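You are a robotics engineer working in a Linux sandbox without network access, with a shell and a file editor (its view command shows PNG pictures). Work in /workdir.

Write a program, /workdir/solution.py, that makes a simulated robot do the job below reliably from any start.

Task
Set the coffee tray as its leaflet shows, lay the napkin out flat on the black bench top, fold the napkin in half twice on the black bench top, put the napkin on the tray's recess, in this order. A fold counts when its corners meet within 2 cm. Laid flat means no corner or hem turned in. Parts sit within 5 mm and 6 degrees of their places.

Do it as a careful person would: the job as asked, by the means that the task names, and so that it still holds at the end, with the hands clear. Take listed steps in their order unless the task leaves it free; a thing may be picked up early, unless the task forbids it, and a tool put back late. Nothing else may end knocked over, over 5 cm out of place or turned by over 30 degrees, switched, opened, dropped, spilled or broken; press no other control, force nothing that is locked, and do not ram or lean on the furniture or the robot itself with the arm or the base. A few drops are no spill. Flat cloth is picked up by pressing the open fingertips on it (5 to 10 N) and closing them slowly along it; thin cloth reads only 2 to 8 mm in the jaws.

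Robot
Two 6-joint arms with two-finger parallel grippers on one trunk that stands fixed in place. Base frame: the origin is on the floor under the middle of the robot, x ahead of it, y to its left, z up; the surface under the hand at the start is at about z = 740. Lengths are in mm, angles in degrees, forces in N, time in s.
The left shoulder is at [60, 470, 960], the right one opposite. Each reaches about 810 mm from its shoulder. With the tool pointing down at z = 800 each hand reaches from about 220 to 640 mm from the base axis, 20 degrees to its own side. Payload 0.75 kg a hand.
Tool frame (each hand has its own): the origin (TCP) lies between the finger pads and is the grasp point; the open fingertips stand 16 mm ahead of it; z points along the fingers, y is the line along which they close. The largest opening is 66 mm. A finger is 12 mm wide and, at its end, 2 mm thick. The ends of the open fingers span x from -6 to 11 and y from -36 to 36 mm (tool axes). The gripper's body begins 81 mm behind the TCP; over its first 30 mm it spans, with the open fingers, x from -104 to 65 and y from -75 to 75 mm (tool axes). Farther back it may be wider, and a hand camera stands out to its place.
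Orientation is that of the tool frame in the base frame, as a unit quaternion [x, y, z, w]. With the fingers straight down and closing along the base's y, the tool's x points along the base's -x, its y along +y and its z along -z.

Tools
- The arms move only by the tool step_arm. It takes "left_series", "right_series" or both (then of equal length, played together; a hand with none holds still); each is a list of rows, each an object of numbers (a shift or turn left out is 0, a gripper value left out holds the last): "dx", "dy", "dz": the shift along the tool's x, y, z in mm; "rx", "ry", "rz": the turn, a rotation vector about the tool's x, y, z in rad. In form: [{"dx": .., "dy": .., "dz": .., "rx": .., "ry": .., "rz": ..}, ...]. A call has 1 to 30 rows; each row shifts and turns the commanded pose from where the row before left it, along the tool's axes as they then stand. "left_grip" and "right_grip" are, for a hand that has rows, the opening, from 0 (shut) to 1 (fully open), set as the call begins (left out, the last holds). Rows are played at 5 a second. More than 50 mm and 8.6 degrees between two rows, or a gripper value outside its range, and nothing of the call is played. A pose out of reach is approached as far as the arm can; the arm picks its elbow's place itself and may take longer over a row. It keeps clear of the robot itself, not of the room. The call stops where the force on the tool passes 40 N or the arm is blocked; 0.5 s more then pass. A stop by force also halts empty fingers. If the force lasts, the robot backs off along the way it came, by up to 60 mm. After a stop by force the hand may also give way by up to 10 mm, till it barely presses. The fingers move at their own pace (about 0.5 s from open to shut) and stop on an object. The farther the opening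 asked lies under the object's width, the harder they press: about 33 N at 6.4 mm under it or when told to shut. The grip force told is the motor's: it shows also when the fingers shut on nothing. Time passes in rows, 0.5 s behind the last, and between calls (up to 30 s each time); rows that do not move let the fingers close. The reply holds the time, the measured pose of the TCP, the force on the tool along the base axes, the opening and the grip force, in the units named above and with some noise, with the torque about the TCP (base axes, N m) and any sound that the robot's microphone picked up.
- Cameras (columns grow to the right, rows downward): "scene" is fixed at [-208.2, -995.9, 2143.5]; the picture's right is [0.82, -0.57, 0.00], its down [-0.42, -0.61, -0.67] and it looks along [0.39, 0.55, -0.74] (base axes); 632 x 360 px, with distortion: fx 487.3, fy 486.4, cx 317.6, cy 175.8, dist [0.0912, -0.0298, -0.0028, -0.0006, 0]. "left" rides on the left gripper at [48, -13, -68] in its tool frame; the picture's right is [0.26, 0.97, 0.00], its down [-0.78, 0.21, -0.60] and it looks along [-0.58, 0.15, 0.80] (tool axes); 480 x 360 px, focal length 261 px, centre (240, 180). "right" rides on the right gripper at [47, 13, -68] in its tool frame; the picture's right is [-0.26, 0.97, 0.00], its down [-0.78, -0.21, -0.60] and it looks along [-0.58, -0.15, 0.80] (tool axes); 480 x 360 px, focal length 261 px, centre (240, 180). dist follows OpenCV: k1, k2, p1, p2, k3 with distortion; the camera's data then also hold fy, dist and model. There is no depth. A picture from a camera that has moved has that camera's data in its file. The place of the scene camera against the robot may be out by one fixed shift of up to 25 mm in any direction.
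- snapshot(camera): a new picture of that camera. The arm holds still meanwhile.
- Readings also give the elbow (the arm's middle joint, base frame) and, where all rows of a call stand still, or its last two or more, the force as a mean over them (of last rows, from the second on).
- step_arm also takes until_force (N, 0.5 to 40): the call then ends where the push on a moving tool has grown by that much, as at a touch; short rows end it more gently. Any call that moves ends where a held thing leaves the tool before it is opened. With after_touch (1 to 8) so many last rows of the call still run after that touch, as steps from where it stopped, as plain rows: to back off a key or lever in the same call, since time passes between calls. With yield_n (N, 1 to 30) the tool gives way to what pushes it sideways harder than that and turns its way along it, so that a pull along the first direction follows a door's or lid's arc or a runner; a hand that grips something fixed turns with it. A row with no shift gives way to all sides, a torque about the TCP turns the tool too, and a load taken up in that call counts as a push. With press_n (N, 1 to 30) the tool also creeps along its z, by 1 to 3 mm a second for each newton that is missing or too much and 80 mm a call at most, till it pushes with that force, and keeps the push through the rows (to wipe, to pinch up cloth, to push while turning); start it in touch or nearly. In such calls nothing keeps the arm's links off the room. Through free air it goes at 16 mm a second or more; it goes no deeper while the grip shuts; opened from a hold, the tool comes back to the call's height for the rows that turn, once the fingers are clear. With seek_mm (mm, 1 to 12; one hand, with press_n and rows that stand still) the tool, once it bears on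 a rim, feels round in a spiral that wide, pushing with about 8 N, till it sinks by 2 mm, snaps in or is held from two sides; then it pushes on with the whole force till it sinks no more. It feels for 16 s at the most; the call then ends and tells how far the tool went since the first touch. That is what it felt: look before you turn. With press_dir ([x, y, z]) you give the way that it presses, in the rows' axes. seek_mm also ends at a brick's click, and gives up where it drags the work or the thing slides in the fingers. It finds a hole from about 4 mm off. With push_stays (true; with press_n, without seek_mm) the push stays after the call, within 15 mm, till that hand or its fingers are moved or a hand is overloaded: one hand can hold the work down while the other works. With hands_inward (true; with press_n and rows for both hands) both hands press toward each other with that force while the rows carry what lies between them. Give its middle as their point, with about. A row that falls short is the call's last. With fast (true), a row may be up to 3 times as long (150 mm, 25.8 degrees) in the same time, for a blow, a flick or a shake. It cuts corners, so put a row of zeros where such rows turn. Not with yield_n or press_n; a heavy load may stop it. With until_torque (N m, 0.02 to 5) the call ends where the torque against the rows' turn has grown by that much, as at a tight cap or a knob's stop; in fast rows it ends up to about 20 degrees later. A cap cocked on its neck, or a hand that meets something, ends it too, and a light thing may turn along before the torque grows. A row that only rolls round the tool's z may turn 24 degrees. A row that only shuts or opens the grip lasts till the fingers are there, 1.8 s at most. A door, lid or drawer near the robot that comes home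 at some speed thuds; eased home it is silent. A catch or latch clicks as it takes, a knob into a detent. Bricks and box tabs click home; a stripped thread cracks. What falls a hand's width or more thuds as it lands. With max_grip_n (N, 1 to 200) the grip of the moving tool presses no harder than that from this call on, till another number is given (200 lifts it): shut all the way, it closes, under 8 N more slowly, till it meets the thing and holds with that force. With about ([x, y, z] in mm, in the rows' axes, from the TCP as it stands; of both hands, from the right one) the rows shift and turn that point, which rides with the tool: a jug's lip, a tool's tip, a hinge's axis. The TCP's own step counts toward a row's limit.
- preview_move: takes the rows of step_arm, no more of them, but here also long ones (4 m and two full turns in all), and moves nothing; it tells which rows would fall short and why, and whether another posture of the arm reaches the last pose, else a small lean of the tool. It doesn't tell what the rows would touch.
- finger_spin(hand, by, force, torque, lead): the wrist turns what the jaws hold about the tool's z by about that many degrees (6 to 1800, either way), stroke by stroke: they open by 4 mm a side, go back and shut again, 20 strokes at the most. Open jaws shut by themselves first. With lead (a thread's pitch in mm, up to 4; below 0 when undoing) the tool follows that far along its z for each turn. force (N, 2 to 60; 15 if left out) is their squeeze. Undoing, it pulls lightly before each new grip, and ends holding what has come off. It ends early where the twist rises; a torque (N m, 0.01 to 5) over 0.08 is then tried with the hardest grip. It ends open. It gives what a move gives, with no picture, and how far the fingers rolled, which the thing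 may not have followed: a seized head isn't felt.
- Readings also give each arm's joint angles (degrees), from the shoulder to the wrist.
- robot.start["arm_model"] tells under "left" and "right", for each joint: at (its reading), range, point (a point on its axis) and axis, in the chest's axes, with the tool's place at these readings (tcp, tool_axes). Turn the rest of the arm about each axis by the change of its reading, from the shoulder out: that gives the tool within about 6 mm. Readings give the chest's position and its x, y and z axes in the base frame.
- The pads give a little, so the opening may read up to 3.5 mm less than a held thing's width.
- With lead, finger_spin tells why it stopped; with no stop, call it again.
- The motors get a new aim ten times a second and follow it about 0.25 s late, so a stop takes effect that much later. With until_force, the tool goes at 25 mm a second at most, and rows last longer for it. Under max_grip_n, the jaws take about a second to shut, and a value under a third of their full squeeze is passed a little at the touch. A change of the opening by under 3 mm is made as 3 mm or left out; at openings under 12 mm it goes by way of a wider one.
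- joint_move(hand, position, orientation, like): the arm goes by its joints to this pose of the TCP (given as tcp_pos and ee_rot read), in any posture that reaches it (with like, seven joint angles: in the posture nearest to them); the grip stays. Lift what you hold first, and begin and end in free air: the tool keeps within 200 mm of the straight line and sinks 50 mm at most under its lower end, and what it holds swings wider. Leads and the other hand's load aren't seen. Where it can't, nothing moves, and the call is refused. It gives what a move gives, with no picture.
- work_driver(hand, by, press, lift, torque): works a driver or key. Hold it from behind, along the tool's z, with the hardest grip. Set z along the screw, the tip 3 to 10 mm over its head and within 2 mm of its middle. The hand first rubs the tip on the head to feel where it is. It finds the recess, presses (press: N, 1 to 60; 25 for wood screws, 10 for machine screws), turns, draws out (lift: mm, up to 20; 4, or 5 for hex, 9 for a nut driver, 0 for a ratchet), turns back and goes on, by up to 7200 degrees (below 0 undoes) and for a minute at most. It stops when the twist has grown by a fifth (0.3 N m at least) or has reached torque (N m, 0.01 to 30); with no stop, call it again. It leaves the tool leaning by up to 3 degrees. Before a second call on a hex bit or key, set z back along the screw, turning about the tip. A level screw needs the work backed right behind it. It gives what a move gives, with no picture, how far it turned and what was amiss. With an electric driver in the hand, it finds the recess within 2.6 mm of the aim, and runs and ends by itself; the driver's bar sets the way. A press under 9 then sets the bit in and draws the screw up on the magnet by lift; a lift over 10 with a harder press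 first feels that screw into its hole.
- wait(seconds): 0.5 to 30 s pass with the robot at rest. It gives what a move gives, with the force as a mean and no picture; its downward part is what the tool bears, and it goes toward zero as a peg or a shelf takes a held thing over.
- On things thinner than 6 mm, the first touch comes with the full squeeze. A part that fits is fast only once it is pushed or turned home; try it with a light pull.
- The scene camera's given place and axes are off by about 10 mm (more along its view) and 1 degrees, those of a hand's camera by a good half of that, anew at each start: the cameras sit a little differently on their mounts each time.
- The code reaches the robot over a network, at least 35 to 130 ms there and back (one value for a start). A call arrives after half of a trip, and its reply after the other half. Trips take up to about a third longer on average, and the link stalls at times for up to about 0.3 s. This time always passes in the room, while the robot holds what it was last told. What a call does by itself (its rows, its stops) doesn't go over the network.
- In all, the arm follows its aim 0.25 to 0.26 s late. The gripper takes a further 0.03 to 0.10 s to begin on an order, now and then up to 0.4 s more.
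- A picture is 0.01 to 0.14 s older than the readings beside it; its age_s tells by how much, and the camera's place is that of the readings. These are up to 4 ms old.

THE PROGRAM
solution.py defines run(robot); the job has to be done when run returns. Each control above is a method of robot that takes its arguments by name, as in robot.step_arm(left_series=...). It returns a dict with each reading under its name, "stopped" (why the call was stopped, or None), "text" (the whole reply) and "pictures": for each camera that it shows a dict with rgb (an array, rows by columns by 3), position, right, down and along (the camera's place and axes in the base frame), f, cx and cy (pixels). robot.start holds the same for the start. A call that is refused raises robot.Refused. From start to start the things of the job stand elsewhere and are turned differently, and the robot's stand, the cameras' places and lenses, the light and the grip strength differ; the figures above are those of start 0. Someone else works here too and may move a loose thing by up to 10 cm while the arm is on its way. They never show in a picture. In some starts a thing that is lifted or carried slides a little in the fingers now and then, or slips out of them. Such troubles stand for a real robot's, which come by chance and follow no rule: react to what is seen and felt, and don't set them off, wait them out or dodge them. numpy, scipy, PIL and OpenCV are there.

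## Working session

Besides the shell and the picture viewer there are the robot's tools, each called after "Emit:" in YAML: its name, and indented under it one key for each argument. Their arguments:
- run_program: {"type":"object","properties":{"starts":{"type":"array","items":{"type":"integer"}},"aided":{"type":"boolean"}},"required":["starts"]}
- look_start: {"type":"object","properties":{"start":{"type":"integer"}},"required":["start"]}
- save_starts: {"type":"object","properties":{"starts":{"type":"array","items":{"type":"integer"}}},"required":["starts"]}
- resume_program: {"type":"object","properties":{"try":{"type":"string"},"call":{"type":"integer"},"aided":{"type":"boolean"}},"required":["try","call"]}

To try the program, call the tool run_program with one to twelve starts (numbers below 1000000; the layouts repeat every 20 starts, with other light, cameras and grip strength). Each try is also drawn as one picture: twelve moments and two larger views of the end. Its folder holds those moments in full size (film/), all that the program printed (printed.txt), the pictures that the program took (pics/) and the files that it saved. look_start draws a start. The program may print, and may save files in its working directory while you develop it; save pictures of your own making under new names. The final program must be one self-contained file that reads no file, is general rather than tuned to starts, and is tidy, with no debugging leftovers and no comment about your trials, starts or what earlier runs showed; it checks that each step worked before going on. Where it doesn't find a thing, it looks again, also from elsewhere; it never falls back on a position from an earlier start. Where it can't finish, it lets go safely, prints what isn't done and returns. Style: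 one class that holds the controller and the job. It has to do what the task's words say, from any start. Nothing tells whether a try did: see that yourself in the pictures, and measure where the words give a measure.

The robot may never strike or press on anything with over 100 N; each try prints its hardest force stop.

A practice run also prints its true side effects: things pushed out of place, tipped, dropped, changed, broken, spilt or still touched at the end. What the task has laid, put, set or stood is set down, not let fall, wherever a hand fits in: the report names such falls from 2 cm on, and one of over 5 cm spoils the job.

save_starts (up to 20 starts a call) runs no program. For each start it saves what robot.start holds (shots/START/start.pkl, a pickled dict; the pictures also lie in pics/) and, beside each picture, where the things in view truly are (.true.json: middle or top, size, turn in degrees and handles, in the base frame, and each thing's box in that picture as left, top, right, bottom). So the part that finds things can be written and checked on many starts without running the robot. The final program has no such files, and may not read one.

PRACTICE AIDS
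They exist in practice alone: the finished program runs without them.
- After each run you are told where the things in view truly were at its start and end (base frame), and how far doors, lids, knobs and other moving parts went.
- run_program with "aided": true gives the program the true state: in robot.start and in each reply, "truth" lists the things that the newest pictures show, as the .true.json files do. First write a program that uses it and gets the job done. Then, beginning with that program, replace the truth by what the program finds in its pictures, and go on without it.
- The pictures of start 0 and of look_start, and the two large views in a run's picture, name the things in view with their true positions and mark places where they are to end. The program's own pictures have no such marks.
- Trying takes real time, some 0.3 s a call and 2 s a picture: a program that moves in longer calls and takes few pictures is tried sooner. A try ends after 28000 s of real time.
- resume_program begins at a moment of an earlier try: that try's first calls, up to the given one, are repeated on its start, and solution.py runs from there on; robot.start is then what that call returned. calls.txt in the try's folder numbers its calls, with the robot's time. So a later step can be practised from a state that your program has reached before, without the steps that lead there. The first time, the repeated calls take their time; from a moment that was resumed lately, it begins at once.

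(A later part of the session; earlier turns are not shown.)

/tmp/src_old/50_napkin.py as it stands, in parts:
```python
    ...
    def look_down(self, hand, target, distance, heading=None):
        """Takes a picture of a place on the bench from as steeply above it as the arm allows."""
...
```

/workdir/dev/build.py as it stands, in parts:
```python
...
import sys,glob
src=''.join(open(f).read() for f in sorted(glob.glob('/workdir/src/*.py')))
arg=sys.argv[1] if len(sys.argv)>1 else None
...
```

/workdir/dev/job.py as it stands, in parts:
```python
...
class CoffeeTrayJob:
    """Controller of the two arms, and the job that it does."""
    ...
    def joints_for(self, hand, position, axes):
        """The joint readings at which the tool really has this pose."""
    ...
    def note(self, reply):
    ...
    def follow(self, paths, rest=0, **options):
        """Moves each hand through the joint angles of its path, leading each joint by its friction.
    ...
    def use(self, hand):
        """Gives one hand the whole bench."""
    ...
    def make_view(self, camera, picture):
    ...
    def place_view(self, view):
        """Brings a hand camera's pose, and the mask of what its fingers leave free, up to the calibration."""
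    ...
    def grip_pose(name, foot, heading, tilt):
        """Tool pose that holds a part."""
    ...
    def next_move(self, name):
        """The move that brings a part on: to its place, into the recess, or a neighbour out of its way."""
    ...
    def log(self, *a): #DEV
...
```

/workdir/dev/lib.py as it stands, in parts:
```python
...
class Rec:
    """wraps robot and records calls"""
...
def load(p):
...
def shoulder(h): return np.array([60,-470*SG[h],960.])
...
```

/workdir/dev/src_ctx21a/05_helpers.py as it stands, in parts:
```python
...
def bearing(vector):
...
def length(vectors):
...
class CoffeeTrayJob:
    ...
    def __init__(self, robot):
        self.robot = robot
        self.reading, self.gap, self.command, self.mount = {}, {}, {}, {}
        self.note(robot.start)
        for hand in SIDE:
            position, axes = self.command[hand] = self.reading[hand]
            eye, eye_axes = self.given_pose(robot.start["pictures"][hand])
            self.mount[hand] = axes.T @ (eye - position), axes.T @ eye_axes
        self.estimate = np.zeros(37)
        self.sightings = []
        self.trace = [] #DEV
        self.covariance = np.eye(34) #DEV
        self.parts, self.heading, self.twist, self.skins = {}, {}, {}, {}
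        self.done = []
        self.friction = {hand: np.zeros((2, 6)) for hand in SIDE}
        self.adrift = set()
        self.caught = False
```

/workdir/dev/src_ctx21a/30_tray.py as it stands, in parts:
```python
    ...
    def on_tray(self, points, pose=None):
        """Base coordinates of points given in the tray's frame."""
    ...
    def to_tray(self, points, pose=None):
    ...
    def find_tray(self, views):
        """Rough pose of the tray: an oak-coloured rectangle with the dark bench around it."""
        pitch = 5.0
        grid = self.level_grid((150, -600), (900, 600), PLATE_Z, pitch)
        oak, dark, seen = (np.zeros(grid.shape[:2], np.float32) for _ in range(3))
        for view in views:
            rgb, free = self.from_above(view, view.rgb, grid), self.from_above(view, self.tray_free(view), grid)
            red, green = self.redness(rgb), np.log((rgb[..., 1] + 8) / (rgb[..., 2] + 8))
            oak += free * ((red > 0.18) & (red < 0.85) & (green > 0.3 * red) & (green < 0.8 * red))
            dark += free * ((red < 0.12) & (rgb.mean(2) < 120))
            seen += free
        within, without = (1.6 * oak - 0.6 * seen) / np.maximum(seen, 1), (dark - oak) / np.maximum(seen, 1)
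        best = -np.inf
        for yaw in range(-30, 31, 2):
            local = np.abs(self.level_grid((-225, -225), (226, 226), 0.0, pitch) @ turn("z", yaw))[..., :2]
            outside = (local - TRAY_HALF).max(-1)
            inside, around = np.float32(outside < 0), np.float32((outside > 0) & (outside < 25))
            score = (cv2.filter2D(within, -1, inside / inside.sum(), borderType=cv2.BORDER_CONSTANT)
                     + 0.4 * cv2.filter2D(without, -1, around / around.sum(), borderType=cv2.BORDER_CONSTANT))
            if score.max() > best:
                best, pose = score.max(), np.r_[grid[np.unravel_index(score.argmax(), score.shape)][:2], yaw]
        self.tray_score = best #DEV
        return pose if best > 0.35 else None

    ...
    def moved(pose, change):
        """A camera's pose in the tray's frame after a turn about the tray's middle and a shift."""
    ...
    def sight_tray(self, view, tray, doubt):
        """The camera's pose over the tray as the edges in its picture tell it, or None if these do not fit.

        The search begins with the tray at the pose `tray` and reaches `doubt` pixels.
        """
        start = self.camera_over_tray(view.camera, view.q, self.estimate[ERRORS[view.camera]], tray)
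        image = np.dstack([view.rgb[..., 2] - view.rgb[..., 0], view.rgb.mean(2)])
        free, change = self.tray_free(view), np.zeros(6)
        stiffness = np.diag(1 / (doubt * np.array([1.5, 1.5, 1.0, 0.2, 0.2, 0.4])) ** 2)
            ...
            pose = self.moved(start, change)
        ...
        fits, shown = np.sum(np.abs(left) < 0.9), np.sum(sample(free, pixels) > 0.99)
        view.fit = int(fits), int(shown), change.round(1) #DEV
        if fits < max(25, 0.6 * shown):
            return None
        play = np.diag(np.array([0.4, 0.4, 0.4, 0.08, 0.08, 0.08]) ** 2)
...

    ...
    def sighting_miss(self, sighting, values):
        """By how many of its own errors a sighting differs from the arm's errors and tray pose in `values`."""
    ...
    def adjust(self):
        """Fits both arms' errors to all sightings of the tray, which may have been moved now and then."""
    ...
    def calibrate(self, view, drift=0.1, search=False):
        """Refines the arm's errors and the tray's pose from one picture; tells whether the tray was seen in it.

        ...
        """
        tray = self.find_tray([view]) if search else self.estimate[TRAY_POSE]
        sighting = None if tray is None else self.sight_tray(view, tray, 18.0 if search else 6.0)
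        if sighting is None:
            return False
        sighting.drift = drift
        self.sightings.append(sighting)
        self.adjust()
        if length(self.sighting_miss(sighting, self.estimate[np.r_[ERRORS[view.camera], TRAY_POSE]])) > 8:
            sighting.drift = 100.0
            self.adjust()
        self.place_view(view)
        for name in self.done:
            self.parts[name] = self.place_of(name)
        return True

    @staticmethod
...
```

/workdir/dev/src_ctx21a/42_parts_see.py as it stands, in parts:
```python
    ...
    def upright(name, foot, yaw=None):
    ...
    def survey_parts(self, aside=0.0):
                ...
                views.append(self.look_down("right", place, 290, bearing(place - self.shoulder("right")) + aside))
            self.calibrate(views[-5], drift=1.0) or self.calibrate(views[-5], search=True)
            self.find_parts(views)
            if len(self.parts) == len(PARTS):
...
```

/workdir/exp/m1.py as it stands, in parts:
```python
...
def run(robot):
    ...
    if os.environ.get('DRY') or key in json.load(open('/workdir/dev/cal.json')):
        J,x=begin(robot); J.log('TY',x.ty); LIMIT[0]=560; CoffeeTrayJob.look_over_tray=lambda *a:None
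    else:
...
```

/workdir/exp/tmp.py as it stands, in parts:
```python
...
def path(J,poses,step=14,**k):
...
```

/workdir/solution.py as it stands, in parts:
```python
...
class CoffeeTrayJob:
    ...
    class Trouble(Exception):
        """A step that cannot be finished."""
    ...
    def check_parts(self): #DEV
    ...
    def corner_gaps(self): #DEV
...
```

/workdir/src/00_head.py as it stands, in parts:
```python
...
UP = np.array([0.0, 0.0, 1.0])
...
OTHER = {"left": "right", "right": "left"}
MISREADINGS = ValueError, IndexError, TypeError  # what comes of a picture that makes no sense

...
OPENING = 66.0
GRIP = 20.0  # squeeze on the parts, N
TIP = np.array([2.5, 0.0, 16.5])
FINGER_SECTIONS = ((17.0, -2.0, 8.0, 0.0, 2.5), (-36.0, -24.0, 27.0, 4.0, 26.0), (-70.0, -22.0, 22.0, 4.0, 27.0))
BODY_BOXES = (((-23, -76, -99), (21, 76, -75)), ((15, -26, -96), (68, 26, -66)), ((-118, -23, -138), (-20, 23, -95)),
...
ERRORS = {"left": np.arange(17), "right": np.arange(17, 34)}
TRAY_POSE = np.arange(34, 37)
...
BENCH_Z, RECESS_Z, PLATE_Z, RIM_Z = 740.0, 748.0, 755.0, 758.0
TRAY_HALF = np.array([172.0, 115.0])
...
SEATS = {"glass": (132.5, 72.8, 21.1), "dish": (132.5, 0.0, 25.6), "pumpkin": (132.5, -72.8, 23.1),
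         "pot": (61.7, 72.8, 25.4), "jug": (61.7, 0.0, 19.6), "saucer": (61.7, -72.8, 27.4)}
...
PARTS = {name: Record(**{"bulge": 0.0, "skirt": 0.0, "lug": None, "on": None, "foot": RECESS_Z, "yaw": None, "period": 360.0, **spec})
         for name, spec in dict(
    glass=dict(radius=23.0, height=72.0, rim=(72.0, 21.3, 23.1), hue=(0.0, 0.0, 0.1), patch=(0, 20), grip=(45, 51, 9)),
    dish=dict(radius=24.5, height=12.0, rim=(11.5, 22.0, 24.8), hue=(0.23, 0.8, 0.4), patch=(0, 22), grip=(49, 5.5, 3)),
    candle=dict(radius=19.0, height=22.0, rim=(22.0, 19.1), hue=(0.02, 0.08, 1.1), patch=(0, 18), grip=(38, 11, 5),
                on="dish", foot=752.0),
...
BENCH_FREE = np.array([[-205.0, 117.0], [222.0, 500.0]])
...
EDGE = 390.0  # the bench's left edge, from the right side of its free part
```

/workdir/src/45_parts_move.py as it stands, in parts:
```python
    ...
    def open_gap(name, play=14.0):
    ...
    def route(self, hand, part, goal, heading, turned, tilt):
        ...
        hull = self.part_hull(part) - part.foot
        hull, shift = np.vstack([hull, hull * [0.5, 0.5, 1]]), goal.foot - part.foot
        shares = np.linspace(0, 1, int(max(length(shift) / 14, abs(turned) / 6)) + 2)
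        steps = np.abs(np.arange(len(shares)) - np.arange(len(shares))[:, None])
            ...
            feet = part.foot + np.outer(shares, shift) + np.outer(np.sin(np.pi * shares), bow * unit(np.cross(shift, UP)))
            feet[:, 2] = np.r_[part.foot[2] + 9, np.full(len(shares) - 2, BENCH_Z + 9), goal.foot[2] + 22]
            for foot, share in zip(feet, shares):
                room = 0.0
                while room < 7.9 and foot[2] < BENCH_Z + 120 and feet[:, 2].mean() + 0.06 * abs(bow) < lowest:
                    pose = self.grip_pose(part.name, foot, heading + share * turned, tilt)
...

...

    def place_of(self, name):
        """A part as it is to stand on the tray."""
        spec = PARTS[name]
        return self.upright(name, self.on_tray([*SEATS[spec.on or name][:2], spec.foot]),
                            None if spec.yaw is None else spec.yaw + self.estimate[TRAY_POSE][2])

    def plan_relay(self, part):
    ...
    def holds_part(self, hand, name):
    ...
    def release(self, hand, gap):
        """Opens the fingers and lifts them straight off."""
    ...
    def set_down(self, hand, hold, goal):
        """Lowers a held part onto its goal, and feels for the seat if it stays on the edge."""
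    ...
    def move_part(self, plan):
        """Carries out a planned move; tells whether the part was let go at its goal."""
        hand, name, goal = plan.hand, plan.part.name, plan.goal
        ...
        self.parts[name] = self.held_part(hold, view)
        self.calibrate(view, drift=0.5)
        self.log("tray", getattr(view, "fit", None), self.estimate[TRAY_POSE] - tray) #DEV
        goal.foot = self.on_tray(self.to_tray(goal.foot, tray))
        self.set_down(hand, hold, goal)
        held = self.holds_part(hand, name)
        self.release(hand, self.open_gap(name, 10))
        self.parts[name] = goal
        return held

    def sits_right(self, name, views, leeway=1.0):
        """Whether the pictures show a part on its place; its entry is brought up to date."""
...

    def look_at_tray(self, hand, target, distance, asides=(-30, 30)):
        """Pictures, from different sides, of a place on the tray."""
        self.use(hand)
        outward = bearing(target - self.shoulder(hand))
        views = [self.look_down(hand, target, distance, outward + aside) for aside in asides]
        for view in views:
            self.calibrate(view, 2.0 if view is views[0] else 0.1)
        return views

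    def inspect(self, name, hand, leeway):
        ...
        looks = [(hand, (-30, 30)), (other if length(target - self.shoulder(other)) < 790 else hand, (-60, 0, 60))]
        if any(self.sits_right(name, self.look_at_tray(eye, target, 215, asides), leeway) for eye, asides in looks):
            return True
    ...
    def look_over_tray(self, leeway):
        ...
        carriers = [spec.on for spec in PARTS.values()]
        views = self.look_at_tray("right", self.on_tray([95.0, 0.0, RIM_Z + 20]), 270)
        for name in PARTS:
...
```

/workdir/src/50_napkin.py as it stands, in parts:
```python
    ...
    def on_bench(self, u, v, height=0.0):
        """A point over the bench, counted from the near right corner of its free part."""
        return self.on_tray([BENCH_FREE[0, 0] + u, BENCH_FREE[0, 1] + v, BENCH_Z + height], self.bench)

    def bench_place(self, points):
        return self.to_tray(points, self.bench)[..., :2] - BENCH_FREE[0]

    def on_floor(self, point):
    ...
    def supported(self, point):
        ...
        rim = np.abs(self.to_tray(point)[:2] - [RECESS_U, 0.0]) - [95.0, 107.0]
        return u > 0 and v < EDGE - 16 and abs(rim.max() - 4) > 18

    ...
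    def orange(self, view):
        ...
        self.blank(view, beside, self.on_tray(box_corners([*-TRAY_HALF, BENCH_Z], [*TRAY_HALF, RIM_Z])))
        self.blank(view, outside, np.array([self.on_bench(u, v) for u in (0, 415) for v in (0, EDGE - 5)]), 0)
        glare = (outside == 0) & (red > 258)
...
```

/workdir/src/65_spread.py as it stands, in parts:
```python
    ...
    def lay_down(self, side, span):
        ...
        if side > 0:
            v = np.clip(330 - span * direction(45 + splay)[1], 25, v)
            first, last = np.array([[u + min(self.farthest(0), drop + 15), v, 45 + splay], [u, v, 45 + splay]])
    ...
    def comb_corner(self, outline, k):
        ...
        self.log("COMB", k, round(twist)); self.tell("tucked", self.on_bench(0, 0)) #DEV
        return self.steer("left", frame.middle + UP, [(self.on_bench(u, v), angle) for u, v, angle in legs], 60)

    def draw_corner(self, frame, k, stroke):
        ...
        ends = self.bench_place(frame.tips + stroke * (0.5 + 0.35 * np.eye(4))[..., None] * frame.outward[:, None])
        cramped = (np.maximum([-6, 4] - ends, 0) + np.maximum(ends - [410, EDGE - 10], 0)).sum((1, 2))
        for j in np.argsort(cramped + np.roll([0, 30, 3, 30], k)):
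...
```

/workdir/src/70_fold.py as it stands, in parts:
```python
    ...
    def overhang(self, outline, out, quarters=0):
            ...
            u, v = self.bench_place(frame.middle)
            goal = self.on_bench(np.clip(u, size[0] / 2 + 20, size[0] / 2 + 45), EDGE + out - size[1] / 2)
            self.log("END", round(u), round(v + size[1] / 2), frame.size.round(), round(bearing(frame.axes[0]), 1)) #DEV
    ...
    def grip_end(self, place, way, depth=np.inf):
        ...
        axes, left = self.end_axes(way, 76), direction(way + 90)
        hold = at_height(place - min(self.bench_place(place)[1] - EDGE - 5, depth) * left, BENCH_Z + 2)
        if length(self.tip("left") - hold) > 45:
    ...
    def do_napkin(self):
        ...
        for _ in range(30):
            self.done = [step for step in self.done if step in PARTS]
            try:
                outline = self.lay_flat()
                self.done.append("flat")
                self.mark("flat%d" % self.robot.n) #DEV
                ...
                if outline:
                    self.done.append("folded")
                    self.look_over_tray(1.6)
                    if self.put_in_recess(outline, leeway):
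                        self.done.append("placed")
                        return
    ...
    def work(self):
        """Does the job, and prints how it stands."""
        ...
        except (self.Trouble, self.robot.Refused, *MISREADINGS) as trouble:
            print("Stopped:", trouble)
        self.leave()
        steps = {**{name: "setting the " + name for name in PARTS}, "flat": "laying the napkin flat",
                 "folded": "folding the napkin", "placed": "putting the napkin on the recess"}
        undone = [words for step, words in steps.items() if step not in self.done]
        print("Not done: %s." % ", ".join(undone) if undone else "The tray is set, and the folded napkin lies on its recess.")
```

```bash
cd /workdir; cp -r src dev/src_ctx22a; grep -c LOST runs/116_start*/log.txt | tr '\n' ' '; grep -n "EDGE" src/*.py | cut -c1-150
python3 - <<'E'
import re
def sub(f,a,b,n=1):
    s=open('/workdir/src/'+f).read(); assert s.count(a)>=1,(f,a); assert n==0 or s.count(a)==n,(f,a,s.count(a)); open('/workdir/src/'+f,'w').write(s.replace(a,b))
sub('00_head.py','MISREADINGS = ValueError, IndexError, TypeError','MISREADINGS = ValueError, LookupError, TypeError')
sub('00_head.py','GRIP = 20.0  # squeeze on the parts, N\n','GRIP = 20.0  # squeeze on the parts, N\nSLIDE = 10.0  # how far a carried part may sink in the fingers\n')
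sub('05_helpers.py','        self.done = []\n','        self.done = []  # the parts that are set\n        self.napkin_steps = 0  # how many of laying flat, folding and placing are done\n        self.inroad = 0.0  # how far a tray that has been moved stands on the bench\'s free part\n')
# tray
sub('30_tray.py','''        view.fit = int(fits), int(shown), change.round(1) #DEV
''','''        view.fit = int(fits), int(shown), change.round(1) #DEV
        view.doubts_tray = fits < 0.6 * shown - 2
''')
sub('30_tray.py','''        sighting = None if tray is None else self.sight_tray(view, tray, 18.0 if search else 6.0)
        if sighting is None:
            return False
        sighting.drift = drift
        self.sightings.append(sighting)
        self.adjust()
        if length(self.sighting_miss(sighting, self.estimate[np.r_[ERRORS[view.camera], TRAY_POSE]])) > 8:
            sighting.drift = 100.0
            self.adjust()
        self.place_view(view)
        for name in self.done:
            self.parts[name] = self.place_of(name)
        return True
''','''        self.parts.update({name: self.place_of(name, tray) for name in self.done})
        sighting = None if tray is None else self.sight_tray(view, tray, 18.0 if search else 6.0)
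        if sighting:
            sighting.drift = drift
            self.sightings.append(sighting)
            self.adjust()
            if length(self.sighting_miss(sighting, self.estimate[np.r_[ERRORS[view.camera], TRAY_POSE]])) > 8:
                sighting.drift = 100.0
                self.adjust()
            self.place_view(view)
            left_side = self.to_tray(self.on_tray([[-TRAY_HALF[0], TRAY_HALF[1], 0], [100, TRAY_HALF[1], 0]]), self.bench)
            self.inroad = np.clip(left_side[:, 1].max() - BENCH_FREE[0, 1] - 3, 0, 60)
        self.parts.update({name: self.place_of(name) for name in self.done})
        return sighting is not None

    def tray_stayed(self, view, drift):
        """Calibrates on a picture; tells whether what shows of the tray lies where it is thought to."""
        return self.calibrate(view, drift) or not view.doubts_tray

    def seek_tray(self):
        """Finds the tray anew, when a picture tells that it has been moved."""
        self.use("right")
        middle = self.on_tray([0.0, 0.0, PLATE_Z])
        for distance, aside in ((400, 0), (400, 40), (330, -40)):
            view = self.look_down("right", middle, distance, bearing(middle - self.shoulder("right")) + aside)
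            if self.calibrate(view, 30.0, search=True):
                break
        self.log("SEEK TRAY", getattr(view, "fit", None), self.estimate[TRAY_POSE], self.inroad) #DEV
''')
sub('45_parts_move.py','''    def place_of(self, name):
        """A part as it is to stand on the tray."""
        spec = PARTS[name]
        return self.upright(name, self.on_tray([*SEATS[spec.on or name][:2], spec.foot]),
                            None if spec.yaw is None else spec.yaw + self.estimate[TRAY_POSE][2])
''','''    def place_of(self, name, tray=None):
        """A part as it is to stand on the tray."""
        spec, tray = PARTS[name], self.estimate[TRAY_POSE] if tray is None else tray
        return self.upright(name, self.on_tray([*SEATS[spec.on or name][:2], spec.foot], tray),
                            None if spec.yaw is None else spec.yaw + tray[2])
''')
sub('45_parts_move.py','hull, shift = np.vstack([hull, hull * [0.5, 0.5, 1]]), goal.foot - part.foot','hull, shift = np.vstack([hull, hull * [0.5, 0.5, 1]]), goal.foot - part.foot\n        hull[hull[:, 2] < 1, 2] = -SLIDE')
sub('45_parts_move.py','np.full(len(shares) - 2, BENCH_Z + 9)','np.full(len(shares) - 2, BENCH_Z + 13)')
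sub('45_parts_move.py','foot[2] < BENCH_Z + 120 and','foot[2] < BENCH_Z + 130 and')
sub('45_parts_move.py','''        """Carries out a planned move; tells whether the part was let go at its goal."""''','''        """Carries out a planned move, or takes the part back if the tray has shifted; tells whether it was let go at its goal."""''')
sub('45_parts_move.py','''        self.calibrate(view, drift=0.5)
        self.log("tray", getattr(view, "fit", None), self.estimate[TRAY_POSE] - tray) #DEV
        goal.foot = self.on_tray(self.to_tray(goal.foot, tray))
        self.set_down(hand, hold, goal)
        held = self.holds_part(hand, name)
        self.release(hand, self.open_gap(name, 10))
        self.parts[name] = goal
        return held
''','''        stayed = self.tray_stayed(view, 0.5)
        self.log("tray", getattr(view, "fit", None), self.estimate[TRAY_POSE] - tray) #DEV
        if stayed:
            goal.foot = self.on_tray(self.to_tray(goal.foot, tray))
        else:
            self.follow({hand: [self.joints_for(hand, position + 8 * UP, axes) for position, axes in plan.poses[::-1]]}, rest=3)
            goal = self.upright(name, plan.part.foot)
        self.set_down(hand, hold, goal)
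        held = self.holds_part(hand, name)
        self.release(hand, self.open_gap(name, 10))
        self.parts[name] = goal
        if not stayed:
            self.seek_tray()
        return held and stayed
''')
sub('45_parts_move.py','''    def look_at_tray(self, hand, target, distance, asides=(-30, 30)):
        """Pictures, from different sides, of a place on the tray."""
        self.use(hand)
        outward = bearing(target - self.shoulder(hand))
        views = [self.look_down(hand, target, distance, outward + aside) for aside in asides]
        for view in views:
            self.calibrate(view, 2.0 if view is views[0] else 0.1)
        return views
''','''    def look_at_tray(self, hand, spot, distance, asides=(-30, 30)):
        """Pictures, from different sides, of a spot that is given in the tray's frame."""
        for again in (False, True):
            self.use(hand)
            target = self.on_tray(spot)
            views = [self.look_down(hand, target, distance, bearing(target - self.shoulder(hand)) + aside) for aside in asides]
            if any([self.tray_stayed(view, 2.0 if view is views[0] else 0.1) for view in views]) or again:
                return views
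            self.log("LOOK", [view.fit for view in views]) #DEV
            self.seek_tray()
''')
sub('45_parts_move.py','''        if any(self.sits_right(name, self.look_at_tray(eye, target, 215, asides), leeway) for eye, asides in looks):''','''        spot = self.to_tray(target)
        if any(self.sits_right(name, self.look_at_tray(eye, spot, 215, asides), leeway) for eye, asides in looks):''')
sub('45_parts_move.py','self.look_at_tray("right", self.on_tray([95.0, 0.0, RIM_Z + 20]), 270)','self.look_at_tray("right", [95.0, 0.0, RIM_Z + 20], 270)')
sub('42_parts_see.py','''            self.calibrate(views[-5], drift=1.0) or self.calibrate(views[-5], search=True)
''','''            if not self.tray_stayed(views[-5], 1.0):
                self.seek_tray()
''')
# bench frame with inroad
sub('50_napkin.py','BENCH_FREE[0, 1] + v, BENCH_Z + height]','BENCH_FREE[0, 1] + self.inroad + v, BENCH_Z + height]')
sub('50_napkin.py','''[..., :2] - BENCH_FREE[0]
''','''[..., :2] - BENCH_FREE[0] - [0, self.inroad]

    @property
    def edge(self):
        """The bench's left edge, counted from the right side of its free part."""
        return EDGE - self.inroad
''')
sub('50_napkin.py','v < EDGE - 16','v < self.edge - 16'); sub('50_napkin.py','(0, EDGE - 5)','(0, self.edge - 5)')
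sub('65_spread.py','[410, EDGE - 10]','[410, self.edge - 10]'); sub('65_spread.py','np.clip(330 - span','np.clip(self.edge - 60 - span')
sub('65_spread.py','[(self.on_bench(u, v), angle) for u, v, angle in legs]','[(self.on_bench(u, v - self.inroad), angle) for u, v, angle in legs]')
sub('70_fold.py','EDGE + out','self.edge + out'); sub('70_fold.py','[1] - EDGE - 5','[1] - self.edge - 5')
sub('70_fold.py','''            self.done = [step for step in self.done if step in PARTS]
''','''            self.napkin_steps = 0
''')
sub('70_fold.py','self.done.append("flat")','self.napkin_steps = 1'); sub('70_fold.py','self.done.append("folded")','self.napkin_steps = 2'); sub('70_fold.py','self.done.append("placed")','self.napkin_steps = 3')
sub('70_fold.py','''        steps = {**{name: "setting the " + name for name in PARTS}, "flat": "laying the napkin flat",
                 "folded": "folding the napkin", "placed": "putting the napkin on the recess"}
        undone = [words for step, words in steps.items() if step not in self.done]
''','''        undone = ["setting the " + name for name in PARTS if name not in self.done]
        undone += ["laying the napkin flat", "folding the napkin", "putting the napkin on the recess"][self.napkin_steps:]
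''')
E
cat dev/build.py; sed -n 1,60p dev/lib.py 2>/dev/null | head -80; ls dev
```

```text
runs/116_start40/log.txt:0 runs/116_start42/log.txt:0 runs/116_start46/log.txt:1 runs/116_start48/log.txt:0 runs/116_start51/log.txt:0 runs/116_start53/log.txt:0 runs/116_start54/log.txt:0 runs/116_start55/log.txt:0 runs/116_start56/log.txt:0 runs/116_start57/log.txt:0 runs/116_start58/log.txt:0 runs/116_start59/log.txt:0 src/00_head.py:83:EDGE = 390.0  # the bench's left edge, from the right side of its free part
src/50_napkin.py:19:        return u > 0 and v < EDGE - 16 and abs(rim.max() - 4) > 18
src/50_napkin.py:35:        self.blank(view, outside, np.array([self.on_bench(u, v) for u in (0, 415) for v in (0, EDGE - 5)]), 0)
src/65_spread.py:250:        cramped = (np.maximum([-6, 4] - ends, 0) + np.maximum(ends - [410, EDGE - 10], 0)).sum((1, 2))
src/70_fold.py:90:            goal = self.on_bench(np.clip(u, size[0] / 2 + 20, size[0] / 2 + 45), EDGE + out - size[1] / 2)
src/70_fold.py:132:        hold = at_height(place - min(self.bench_place(place)[1] - EDGE - 5, depth) * left, BENCH_Z + 2)
"""build.py [experiment.py] : concatenates src into solution.py; with an experiment, appends it and records calls; 'final' strips #DEV lines"""
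import sys,glob
src=''.join(open(f).read() for f in sorted(glob.glob('/workdir/src/*.py')))
arg=sys.argv[1] if len(sys.argv)>1 else None
open('/workdir/dev/job.py','w').write(src)
if arg=='final':
    open('/workdir/solution.py','w').write(''.join(l for l in src.splitlines(True) if '#DEV' not in l))
elif arg:
    pre="\nimport sys, time, pickle; sys.path.insert(0,'/workdir/dev')\nfrom lib import Rec, save, restore\nnp.set_printoptions(precision=2,suppress=True,linewidth=200)\n"
    open('/workdir/solution.py','w').write(src+pre+open(arg).read())
# undefined names / methods
import ast,builtins,re
code=open('/workdir/solution.py').read()
if "common.py" in code: code+='\n'+open('/workdir/exp/common.py').read()
tree=ast.parse(code); known=set(dir(builtins))
for n in ast.walk(tree):
    if isinstance(n,(ast.FunctionDef,ast.ClassDef)): known.add(n.name)
    elif isinstance(n,ast.alias): known.add((n.asname or n.name).split('.')[0])
glob_=set(known)|{n.id for st in tree.body if not isinstance(st,(ast.FunctionDef,ast.ClassDef)) for n in ast.walk(st) if isinstance(n,ast.Name)}
def check(fn):
    loc={n.id for n in ast.walk(fn) if isinstance(n,ast.Name) and isinstance(n.ctx,ast.Store)}|{n.arg for n in ast.walk(fn) if isinstance(n,ast.arg)}|{n.name for n in ast.walk(fn) if isinstance(n,ast.ExceptHandler)}
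    for n in ast.walk(fn):
        if isinstance(n,ast.Name) and n.id not in loc|glob_: print('UNDEFINED',n.id,'in',fn.name)
for st in tree.body:
    if isinstance(st,ast.FunctionDef): check(st)
    if isinstance(st,ast.ClassDef):
        for f in st.body:
            if isinstance(f,ast.FunctionDef): check(f)
attrs={n.attr for n in ast.walk(tree) if isinstance(n,ast.Attribute) and isinstance(n.ctx,ast.Store)}|known
for n in ast.walk(tree):
    if isinstance(n,ast.Attribute) and isinstance(n.value,ast.Name) and n.value.id in('self','J') and n.attr not in attrs and not n.attr.startswith('__'): print('NO ATTRIBUTE',n.attr,n.lineno)
import numpy as np, pickle, time
from scipy.spatial.transform import Rotation as Rot
class Rec:
    """wraps robot and records calls"""
    def __init__(s, robot):
        s.r=robot; s.Refused=robot.Refused; s.start=robot.start; s.f=open('log.pkl','wb'); s.n=0
        pickle.dump(('start',{},robot.start),s.f); s.f.flush()
    def __getattr__(s,name):
        fn=getattr(s.r,name)
        def call(**kw):
            rep=fn(**kw); s.n+=1
            pickle.dump((name,kw,{k:v for k,v in rep.items()}),s.f); s.f.flush()
            return rep
        return call
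    def note(s,tag,**kw):
        pickle.dump(('note',dict(tag=tag,**kw),{}),s.f); s.f.flush()
def load(p):
    out=[]
    with open(p,'rb') as f:
        while True:
            try: out.append(pickle.load(f))
            except EOFError: break
    return out
DOWN=np.array([[-1,0,0],[0,1,0],[0,0,-1.]])
def Rz(d): return Rot.from_euler('z',d,degrees=True).as_matrix()
def Ry(d): return Rot.from_euler('y',d,degrees=True).as_matrix()
def Rx(d): return Rot.from_euler('x',d,degrees=True).as_matrix()
def pose(r,h): return np.array(r[h+'_tcp_pos'],float), Rot.from_quat(r[h+'_ee_rot']).as_matrix()
def rows_between(p0,R0,p1,R1,step=40,ang=7.5):
    rv=Rot.from_matrix(R0.T@R1).as_rotvec()
    n=int(max(1,np.ceil(np.linalg.norm(p1-p0)/step),np.ceil(np.degrees(np.linalg.norm(rv))/ang)))
    rows=[];R=R0
    for i in range(n):
        d=R.T@(p1-p0)/n
        rows.append(dict(dx=d[0],dy=d[1],dz=d[2],rx=rv[0]/n,ry=rv[1]/n,rz=rv[2]/n))
        R=R@Rot.from_rotvec(rv/n).as_matrix()
    return [{k:float(v) for k,v in r.items()} for r in rows]
SG={'left':-1,'right':1}
def rx(a): c,s=np.cos(a),np.sin(a); return np.array([[1,0,0],[0,c,-s],[0,s,c]])
def ry(a): c,s=np.cos(a),np.sin(a); return np.array([[c,0,s],[0,1,0],[-s,0,c]])
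def rz(a): c,s=np.cos(a),np.sin(a); return np.array([[c,-s,0],[s,c,0],[0,0,1]])
def shoulder(h): return np.array([60,-470*SG[h],960.])
def fk(h,q):
    """q: 6 joint angles in degrees"""
    s=SG[h]; q=np.radians(q)
    R=rz(s*q[0])@ry(q[1]); p=shoulder(h)+R@[60,0,300.]
    R=R@ry(q[2]); p=p+R@[0,0,300.]
    R=R@rz(s*q[3])@ry(q[4])@rz(s*q[5])
    return p+R@[0,0,200.],R
def ik(h,p,R):
    s=SG[h]; w=p-200*R[:,2]-shoulder(h)
    d=np.linalg.norm(w); L1=np.hypot(60,300); L2=300
    c=(d*d-L1*L1-L2*L2)/(2*L1*L2)
    if abs(c)>1: return None
    e=np.arccos(c); off=np.arctan2(60,300)
    hd=np.arctan2(w[1],w[0]); a=np.arctan2(np.hypot(w[0],w[1]),w[2])-np.arctan2(L2*np.sin(e),L1+L2*np.cos(e))
    q2=a-off; q3=e+off
    M=(rz(hd)@ry(q2+q3)).T@R
    q5=np.arccos(np.clip(M[2,2],-1,1)); q4=np.arctan2(M[1,2],M[0,2]); q6=np.arctan2(M[2,1],-M[2,0])
    return np.degrees([s*hd,q2,q3,s*q4,q5,s*q6])
50_napkin_air.py
65_spread_air.py
65_spread_loop.py
65_spread_old.py
__pycache__
all.py
build.py
c.sh
cal.json
cal1.py
cal2.py
calmap.py
calt.py
chamfer.py
corn.py
curl.py
curl2.py
cy.py
cyc.py
diags.py
dry.py
ed.py
ev.py
f.sh
fing1.py
fing2.py
folds.py
fric.py
fric2.py
go.sh
holds.py
job.py
jt.py
l.sh
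last.sh
lay.py
lays.py
lg.sh
lib.py
m.py
mid.py
mont.py
pair.py
partlib.py
partt.py
pinches.py
plan20.py
plot.py
queue.txt
raw.py
replay.py
seq.py
show.sh
side.py
src_ctx10
src_ctx11
src_ctx12
src_ctx13
src_ctx14a
src_ctx15a
src_ctx16a
src_ctx17a
src_ctx18a
src_ctx18b
src_ctx19a
src_ctx20a
src_ctx21a
src_ctx22a
st.py
stiff.py
surveys.py
survt.py
sv.py
tips.py
tray1.py
tray2.py
traymove.py
```

```bash
cd /workdir; sed -n 60,140p dev/lib.py | grep -n "def save" -A16; python3 dev/build.py exp/m1.py; cat > /tmp/t1.py <<'E'
import sys,re,time; sys.path.insert(0,'/workdir/dev')
import pickle,numpy as np
from lib import load
import job
np.set_printoptions(precision=1,suppress=True)
def mk(s,tag):
    J=job.CoffeeTrayJob.__new__(job.CoffeeTrayJob); J.__dict__.update(pickle.load(open(f'/workdir/runs/116_start{s}/ck_{tag}.pkl','rb'))[0]); J.inroad=0.; J.log=lambda *a:None; J.skins={}; return J
names=list(job.PARTS)
for s in map(int,sys.argv[1:]):
    L=[x for x in load(f'/workdir/runs/116_start{s}/log.pkl') if x[0]!='note']; txt=open(f'/workdir/runs/116_start{s}/log.txt').read(); out=[]; pl=[]
    for tag,n in re.findall(r'CHECKPOINT (\w+) call (\d+)',txt):
        if tag not in names+['set']: continue
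        n=int(n); J=mk(s,tag); k=n; got=[]
        while len(got)<2:
            if L[k][0]=='snapshot':
                J.note(next(r for _,_,r in L[k::-1] if 'left_tcp_pos' in r)); c=L[k][1]['camera']; v=J.make_view(c,L[k][2]['pictures'][c]); J.sight_tray(v,J.estimate[34:],6.0); got.append('%d/%d%s'%(*v.fit[:2],'!'*int(v.doubts_tray)))
            k-=1
        out.append(','.join(got))
        if tag in names[:-1]:
            nx=names[names.index(tag)+1]; p=J.next_move(nx) if nx in J.parts else None
            pl.append(p and '%s:%d/%d'%(p.part.name,max(q[0][2] for q in p.poses)-J.grip_pose(p.part.name,p.part.foot,0,p.tilt)[0][2],p.cost))
    print(s,*out); print('  new',*pl); print('  old',*['%s:%s/%s'%m for m in re.findall(r'MOVE (\w+).* lift (\d+) cost (\d+)',txt)][1:])
E
(timeout 200 python3 /tmp/t1.py 48 40 42 > /tmp/a.txt 2>&1 &  timeout 200 python3 /tmp/t1.py 53 54 56 > /tmp/b.txt 2>&1; wait); cat /tmp/a.txt /tmp/b.txt
```

```text
39:def save(J,robot,tag,**extra):
40-    st={k:v for k,v in J.__dict__.items() if k not in('robot','reply','picture','mosaic','skins')}
41-    pickle.dump((st,extra),open(f'ck_{tag}.pkl','wb')); robot.note('ck',est=J.estimate,cov=J.covariance,mount=J.mount); J.log('CHECKPOINT',tag,'call',robot.n)
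42-def restore(cls,robot,run,tag,n=0):
43-    J=cls.__new__(cls); st,extra=pickle.load(open(f'/workdir/runs/{run}/ck_{tag}.pkl','rb')); J.friction={h:np.zeros((2,6)) for h in SG}; J.adrift=set(); J.skins={}; J.sightings=[]; J.done=[]; J.parts={}; J.trace=[]; J.heading={}; J.twist={}; J.caught=False; J.__dict__.update(st); J.robot=robot; J.reply=robot.start; robot.n=n
44-    robot.note('ck',est=J.estimate,cov=J.covariance,mount=J.mount); return J,extra
48 138/138,171/177 134/137,157/160 25/138!,12/154!
  new dish:35/27 candle:39/21 pumpkin:33/12
  old dish:30/27 candle:34/22 pumpkin:30/13 pumpkin:22/13 pumpkin:30/25 pumpkin:15/22 pumpkin:15/26 pumpkin:22/27 pumpkin:15/26
40 135/136,140/140 139/139,148/150 143/144,147/150 79/88,101/105 63/63,75/76 63/64,96/96 74/76,57/60 54/55,43/45 48/49,35/40 43/43,21/23
  new dish:33/25 candle:37/21 pumpkin:32/34 pot:38/23 lid:63/19 jug:36/16 saucer:35/13 cup:42/8
  old dish:30/26 candle:34/21 pumpkin:30/34 pot:30/24 lid:61/19 jug:30/17 saucer:30/14 cup:35/9
42 143/144,146/148 136/137,156/158 138/139,156/159 71/75,110/112 80/82,71/71 85/85,93/94 68/69,57/57 43/45,50/52 39/39,44/46 42/43,45/46
  new pumpkin:35/30 candle:37/13 pumpkin:28/5 pot:38/11 lid:64/9 jug:35/12 saucer:33/13 cup:44/10
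  old pumpkin:30/30 dish:30/40 dish:22/15 candle:34/13 pumpkin:22/5 pot:30/12 lid:61/9 jug:30/13 saucer:30/14 cup:35/10
53 139/140,134/159 137/146,176/182 136/149,176/180 86/109,120/121 68/70,121/122 74/77,120/125 57/70,57/59 47/50,41/41 46/49,30/30 2/2,21/22
  new dish:36/78 candle:36/75 pumpkin:32/30 pot:35/22 lid:35/22 jug:38/29 saucer:33/15 cup:42/24
  old glass:22/14 dish:30/79 dish:22/64 candle:36/75 candle:26/60 candle:22/54 pumpkin:30/30 pot:30/23 pot:22/8 lid:30/23 lid:53/8 jug:30/30 saucer:30/16 cup:35/25 cup:22/18
54 141/143,148/148 137/138,160/161 138/139,161/162 70/70,114/119 79/80,80/81 85/87,100/102 69/73,59/60 44/45,50/51 41/41,44/46 41/42,47/48
  new dish:33/16 candle:40/13 pumpkin:32/20 pot:37/10 lid:66/8 jug:36/13 saucer:32/13 cup:42/8
  old dish:30/16 dish:22/14 dish:22/14 candle:34/14 pumpkin:30/21 pot:30/11 lid:61/9 jug:30/14 saucer:30/13 cup:35/9
56 135/138,130/133 142/144,141/144 141/144,142/143 84/86,110/115 81/83,55/56 80/80,76/78 71/71,51/54 43/44,52/53 38/39,45/47 42/42,50/51
  new dish:34/20 candle:35/45 pumpkin:32/22 pot:35/12 lid:65/6 jug:37/7 saucer:36/12 cup:43/14
  old glass:30/13 dish:30/20 candle:30/46 candle:26/10 pumpkin:30/23 pot:30/12 lid:61/7 jug:30/8 saucer:30/13 cup:35/15
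```

```bash
cd /workdir; sed -i 's/if any(\[self.tray_stayed/if all([self.tray_stayed/' src/45_parts_move.py; sed -i 's/J.caught=False; J.__dict__/J.caught=False; J.inroad=0.; J.napkin_steps=0; J.__dict__/' dev/lib.py; python3 dev/build.py exp/m1.py; cat > /tmp/t2.py <<'E'
import sys,re,time; sys.path.insert(0,'/workdir/dev')
import pickle,numpy as np
from lib import load
import job
np.set_printoptions(precision=1,suppress=True)
def mk(s,tag):
    J=job.CoffeeTrayJob.__new__(job.CoffeeTrayJob); J.__dict__.update(pickle.load(open(f'/workdir/runs/116_start{s}/ck_{tag}.pkl','rb'))[0]); J.inroad=0.; J.log=lambda *a:None; J.skins={}; return J
def view(J,L,k):
    J.note(next(r for _,_,r in L[k::-1] if 'left_tcp_pos' in r)); c=L[k][1]['camera']; return J.make_view(c,L[k][2]['pictures'][c])
L=[x for x in load('/workdir/runs/116_start48/log.pkl') if x[0]!='note']
for k in [k for k in range(117,175) if L[k][0]=='snapshot']:
    J=mk(48,'dish'); v=view(J,L,k); e=J.estimate.copy(); ok=J.calibrate(v,30.,search=True); print(k,ok,getattr(v,'fit',[0,0])[:2],round(J.tray_score,2),J.estimate[34:]-e[34:],J.inroad,np.abs((J.estimate-e)[:34]/np.tile(job.ERROR_SPREAD,2)).max().round(2))
for s in (40,42,54,56):
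    L=[x for x in load(f'/workdir/runs/116_start{s}/log.pkl') if x[0]!='note']; n=int(re.findall(r'CHECKPOINT set call (\d+)',open(f'/workdir/runs/116_start{s}/log.txt').read())[0])
    for k in [k for k in range(n-6,n+9) if L[k][0]=='snapshot']:
        J=mk(s,'set'); v=view(J,L,k); e=J.estimate.copy(); J.estimate[34:]+=[20,-35,7]; J.parts={n_:J.place_of(n_) for n_ in J.done}; ok=J.calibrate(v,30.,search=True); print(s,k-n,v.camera,ok,getattr(v,'fit',[0,0])[:2],round(J.tray_score,2),J.estimate[34:]-e[34:])
E
timeout 300 python3 /tmp/t2.py
```

```text
121 True (167, 184) 0.41 [ 2.6 29.2  6.4] 34.229060898695366 0.03
123 True (109, 143) 0.39 [ 2.6 28.9  6.5] 34.116955025349455 0.02
126 False [0, 0] 0.12 [0. 0. 0.] 0.0 0.0
134 False [0, 0] 0.1 [0. 0. 0.] 0.0 0.0
150 False [0, 0] 0.31 [0. 0. 0.] 0.0 0.0
152 False [0, 0] 0.29 [0. 0. 0.] 0.0 0.0
154 False [0, 0] 0.26 [0. 0. 0.] 0.0 0.0
156 False [0, 0] 0.29 [0. 0. 0.] 0.0 0.0
158 False [0, 0] 0.35 [0. 0. 0.] 0.0 0.0
161 False [0, 0] 0.18 [0. 0. 0.] 0.0 0.0
168 False [0, 0] 0.09 [0. 0. 0.] 0.0 0.0
40 -5 right False [0, 0] 0.35 [ 20. -35.   7.]
40 -3 right False [0, 0] 0.13 [ 20. -35.   7.]
40 -1 right False [0, 0] 0.15 [ 20. -35.   7.]
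40 2 left True (33, 48) 0.42 [-24.1   3.4   2. ]
40 4 left True (51, 66) 0.49 [-2.5 -0.3 -0.3]
42 -5 right False [0, 0] 0.3 [ 20. -35.   7.]
42 -3 right True (62, 96) 0.45 [-0.8  0.   0. ]
42 -1 right True (55, 83) 0.43 [-0.4 -0.   0. ]
42 2 left True (33, 43) 0.42 [-3.1  3.1  0.4]
42 4 left False [0, 0] 0.21 [ 20. -35.   7.]
54 -5 right False [0, 0] 0.3 [ 20. -35.   7.]
54 -3 right True (62, 91) 0.45 [-0.9 -0.   0. ]
54 -1 right True (40, 60) 0.43 [-0.4  0.  -0. ]
54 2 left False (18, 19) 0.38 [ 20. -35.   7.]
54 4 left True (45, 48) 0.37 [ 0.3 -0.5 -0.2]
56 -5 right False [0, 0] 0.32 [ 20. -35.   7.]
56 -3 right True (46, 49) 0.47 [ 0.1 -0.   0.1]
56 -1 right True (44, 55) 0.42 [-0.4  0.  -0. ]
56 2 left True (62, 63) 0.47 [-0.1  0.1 -0.1]
56 4 left True (52, 70) 0.51 [-1.4 -0.7 -0.6]
```

```bash
cd /workdir; python3 - <<'E'
s=open('src/30_tray.py').read()
s=s.replace("        return pose if best > 0.35 else None","        return pose if best > 0.35 - 0.015 * len(self.done) else None")
open('src/30_tray.py','w').write(s)
s=open('dev/build.py').read()
s=s.replace("    open('/workdir/solution.py','w').write(src+pre+open(arg).read())","    if 'solo' in arg: pre='\\nimport pickle\\nnp.set_printoptions(precision=2,suppress=True,linewidth=200)\\n'\n    open('/workdir/solution.py','w').write(src+pre+open(arg).read())")
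open('dev/build.py','w').write(s)
lib=open('dev/lib.py').read()
rec=lib[lib.index('class Rec'):lib.index('def load')]; sv=lib[lib.index('def save'):lib.index('def restore')]
open('exp/solo1.py','w').write(rec+sv+'''
CUT=2150
def cut(name):
    fn=getattr(CoffeeTrayJob,name)
    def wrapped(J,*a):
        J.check_parts()
        if J.reply['time_s']>CUT: raise J.Trouble('cut')
        return fn(J,*a)
    setattr(CoffeeTrayJob,name,wrapped)
for name in('lift_napkin','comb_corner','fold_twice'): cut(name)
def run(robot):
    J=CoffeeTrayJob(Rec(robot))
    try: J.work()
    except Exception: J.log('CRASH',__import__('traceback').format_exc()[-900:])
    J.log('RESULT',len(J.done),J.napkin_steps,J.corner_gaps())
''')
s=open('src/70_fold.py').read()
s=s.replace('''            print("Stopped:", trouble)
''','''            self.log("STOP", __import__("traceback").format_exc()[-700:]) #DEV
            print("Stopped:", trouble)
''')
open('src/70_fold.py','w').write(s)
s=open('exp/m1.py').read()
s=s.replace("CoffeeTrayJob.look_over_tray=lambda *a:None","CoffeeTrayJob.look_over_tray=(CoffeeTrayJob.look_over_tray if os.environ.get('LOOK') else lambda *a:None)\n    if os.environ.get('LOOK')=='2': _sr=CoffeeTrayJob.sits_right; CoffeeTrayJob.sits_right=lambda J,*a:(_sr(J,*a),True)[1]\n    if os.environ.get('DRY'): pass").replace("    if os.environ.get('DRY'): pass\n    else:","    if not(os.environ.get('DRY') or key in json.load(open('/workdir/dev/cal.json'))):")
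open('exp/m1.py','w').write(s)
E
grep -n "next_corner" src/*.py | head -3; python3 dev/build.py exp/m1.py; LOOK=2 LATE=1 DRY="048_start7 flat" timeout 250 python3 dev/dry.py 048_start7 158; cut -c1-150 /tmp/dry/log.txt | grep -vE "measure|TRUTH" | sed -n 1,45p
```

```text
src/65_spread.py:47:        chosen = outline.middle if self.next_corner is None else self.frame_of(outline).tips[self.next_corner]
src/65_spread.py:53:        self.next_corner = None
src/65_spread.py:275:                self.next_corner = (k + 2) % 4
 325.6 #0 TY -172
 325.6 #4 CHECKPOINT c4 call 4
 325.6 #4 CHECKPOINT flat4 call 4
 325.6 #5 MIDLINE [[175.0, 58.0], [192.0, 291.0]]
 325.6 #5 CHECKPOINT mid5 call 5
 325.6 #14 press right 47.0 [ 3.24  3.93 -3.12] [0, 0, 28.02022577754076] 86 86 3
 325.6 #19 press left 47.0 [-0.58  1.81  1.45] [0, 0, 15.898123491024307] 86 86 0
 325.6 #20 soft ('left', 2) ('right', 2)
 325.6 #21 firm ('left', 2) ('right', 2)
 325.6 #22 tips [307.  53. 165.] [302. 284. 170.] 2 2
 325.6 #23 tips [43. 63. 22.] [ 43. 285.  16.] 2 2
 325.6 #28 CHECKPOINT f1_28 call 28
 325.6 #32 SHAPE [311. 300.] [10. 18.  5. 11.] fill 0.935 turn -5 true [286, 287, 292, 295, 411, 409]
 325.6 #32 END 180 318 [311. 300.] -5.2
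 325.6 #38 steer left 0 0 [-1.3  3.3 -4.6] [0, 0, 24.21108591867801]
 325.6 #44 END 175 320 [296. 291.] -4.0
 325.6 #49 steer left 0 0 [-1.7  3.2 -4.5] [0, 0, 23.679324253679397]
 325.6 #59 END 188 317 [312. 296.] -3.6
 325.6 #66 steer left 0 0 [-2.8  4.1 -4.7] [0, 0, 24.493301004679438]
 325.6 #76 END 187 317 [313. 296.] -3.9
 325.6 #81 steer left 0 0 [-4.2  5.2 -4.7] [0, 0, 24.343732241375506]
 325.6 #97 end hold [2] [317.2 395.3] [310.  305.1]
 325.6 #97 FOLD2 [262. -71.]
 325.6 #104 end down 2 [-7.8 10.1  4.8]
 325.6 #106 CHECKPOINT f2_106 call 106
 325.6 #119 LOOK [(0, 47, array([0., 0., 0., 0., 0., 0.])), (0, 42, array([0., 0., 0., 0., 0., 0.]))]
 325.6 #125 SEEK TRAY None [ 462.26 -172.64   -0.04] 0.0
 325.6 #130 OFF [ 44. 286.] 5
 325.6 #130 SHAPE [306. 296.] [ 9. 20.  7. 10.] fill 0.928 turn -5 true [286, 287, 292, 295, 411, 409]
 325.6 #130 END 180 322 [306. 296.] -4.8
 325.6 #135 steer left 0 0 [-3.3  4.  -5.2] [0, 0, 24.218218153474368]
 325.6 #142 END 175 319 [296. 290.] -4.0
 325.6 #148 steer left 0 0 [-3.9  4.7 -0.4] [0, 0, 11.264907938006331]
 325.6 #158 END 188 316 [314. 295.] -3.3
 325.6 #164 steer left 0 0 [-4.7  5.5 -2.7] [0, 0, 18.15119529002584]
 325.6 #174 END 188 315 [314. 296.] -3.1
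 325.6 #180 steer left 0 0 [-5.8  6.6 -4.7] [0, 0, 24.34564478124321]
 325.6 #190 CHECKPOINT out190 call 190
 325.6 #198 end hold [2, 2, 2] [338.5 395.4] [334.4 303.7]
 325.6 #204 end hold [2] [320.9 395.8] [314.4 305.4]
 325.6 #204 LAYERS 3.00 3.00 true [286, 287, 292, 295, 411, 409]
 325.6 #206 over 125.0 2 [112. 103.]
 325.6 #212 end down 2 [ 0.  -0.1  0. ]
 325.6 #223 OFF [ 36. 275.] -2
 325.6 #223 SHAPE [317. 289.] [13. 17. 13. 11.] fill 0.945 turn 2 true [286, 287, 292, 295, 411, 409]
```

```bash
cd /workdir; python3 - <<'E'
s=open('src/05_helpers.py').read()
s=s.replace("        self.caught = False\n","        self.caught = False  # whether the right hand has taken the napkin in the air\n        self.next_corner = None  # the corner by which the napkin is to be lifted next\n")
open('src/05_helpers.py','w').write(s)
E
python3 dev/build.py final; wc solution.py; python3 - <<'E'
import ast,re
src=open('/workdir/solution.py').read(); t=ast.parse(src)
cls=[n for n in t.body if isinstance(n,ast.ClassDef)][0]
init=[f for f in cls.body if getattr(f,'name','')=='__init__'][0]
ini={n.attr for n in ast.walk(init) if isinstance(n,ast.Attribute) and isinstance(n.ctx,ast.Store)}|{f.name for f in cls.body if hasattr(f,'name')}
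print('not set in init:',{n.attr for n in ast.walk(cls) if isinstance(n,ast.Attribute) and isinstance(n.value,ast.Name) and n.value.id=='self' and n.attr not in ini})
for n in ast.walk(t):
    if isinstance(n,ast.FunctionDef) and len(re.findall(r'\b'+n.name+r'\b',src))<2: print('unused',n.name)
for n in t.body:
    if isinstance(n,ast.Assign):
        for m in ast.walk(n.targets[0]):
            if isinstance(m,ast.Name) and len(re.findall(r'\b'+m.id+r'\b',src))<2: print('unused const',m.id)
print(max(map(len,src.splitlines())))
E
python3 dev/build.py exp/solo1.py; grep -n "open(" solution.py; python3 -c "import runpy; runpy.run_path('/workdir/solution.py')"; cp solution.py dev/solo1_built.py
```

```text
  2252  15536 129207 solution.py
not set in init: {'reply'}
unused __init__
153
2324:        print("%6.1f #%d" % (self.reply.get("time_s", 0), getattr(self.robot, "n", 0)), *a, file=open("log.txt", "a")) #DEV
2379:        s.r=robot; s.Refused=robot.Refused; s.start=robot.start; s.f=open('log.pkl','wb'); s.n=0
2392:    pickle.dump((st,extra),open(f'ck_{tag}.pkl','wb')); robot.note('ck',est=J.estimate,cov=J.covariance,mount=J.mount); J.log('CHECKPOINT',tag,'call',robot.n)
```

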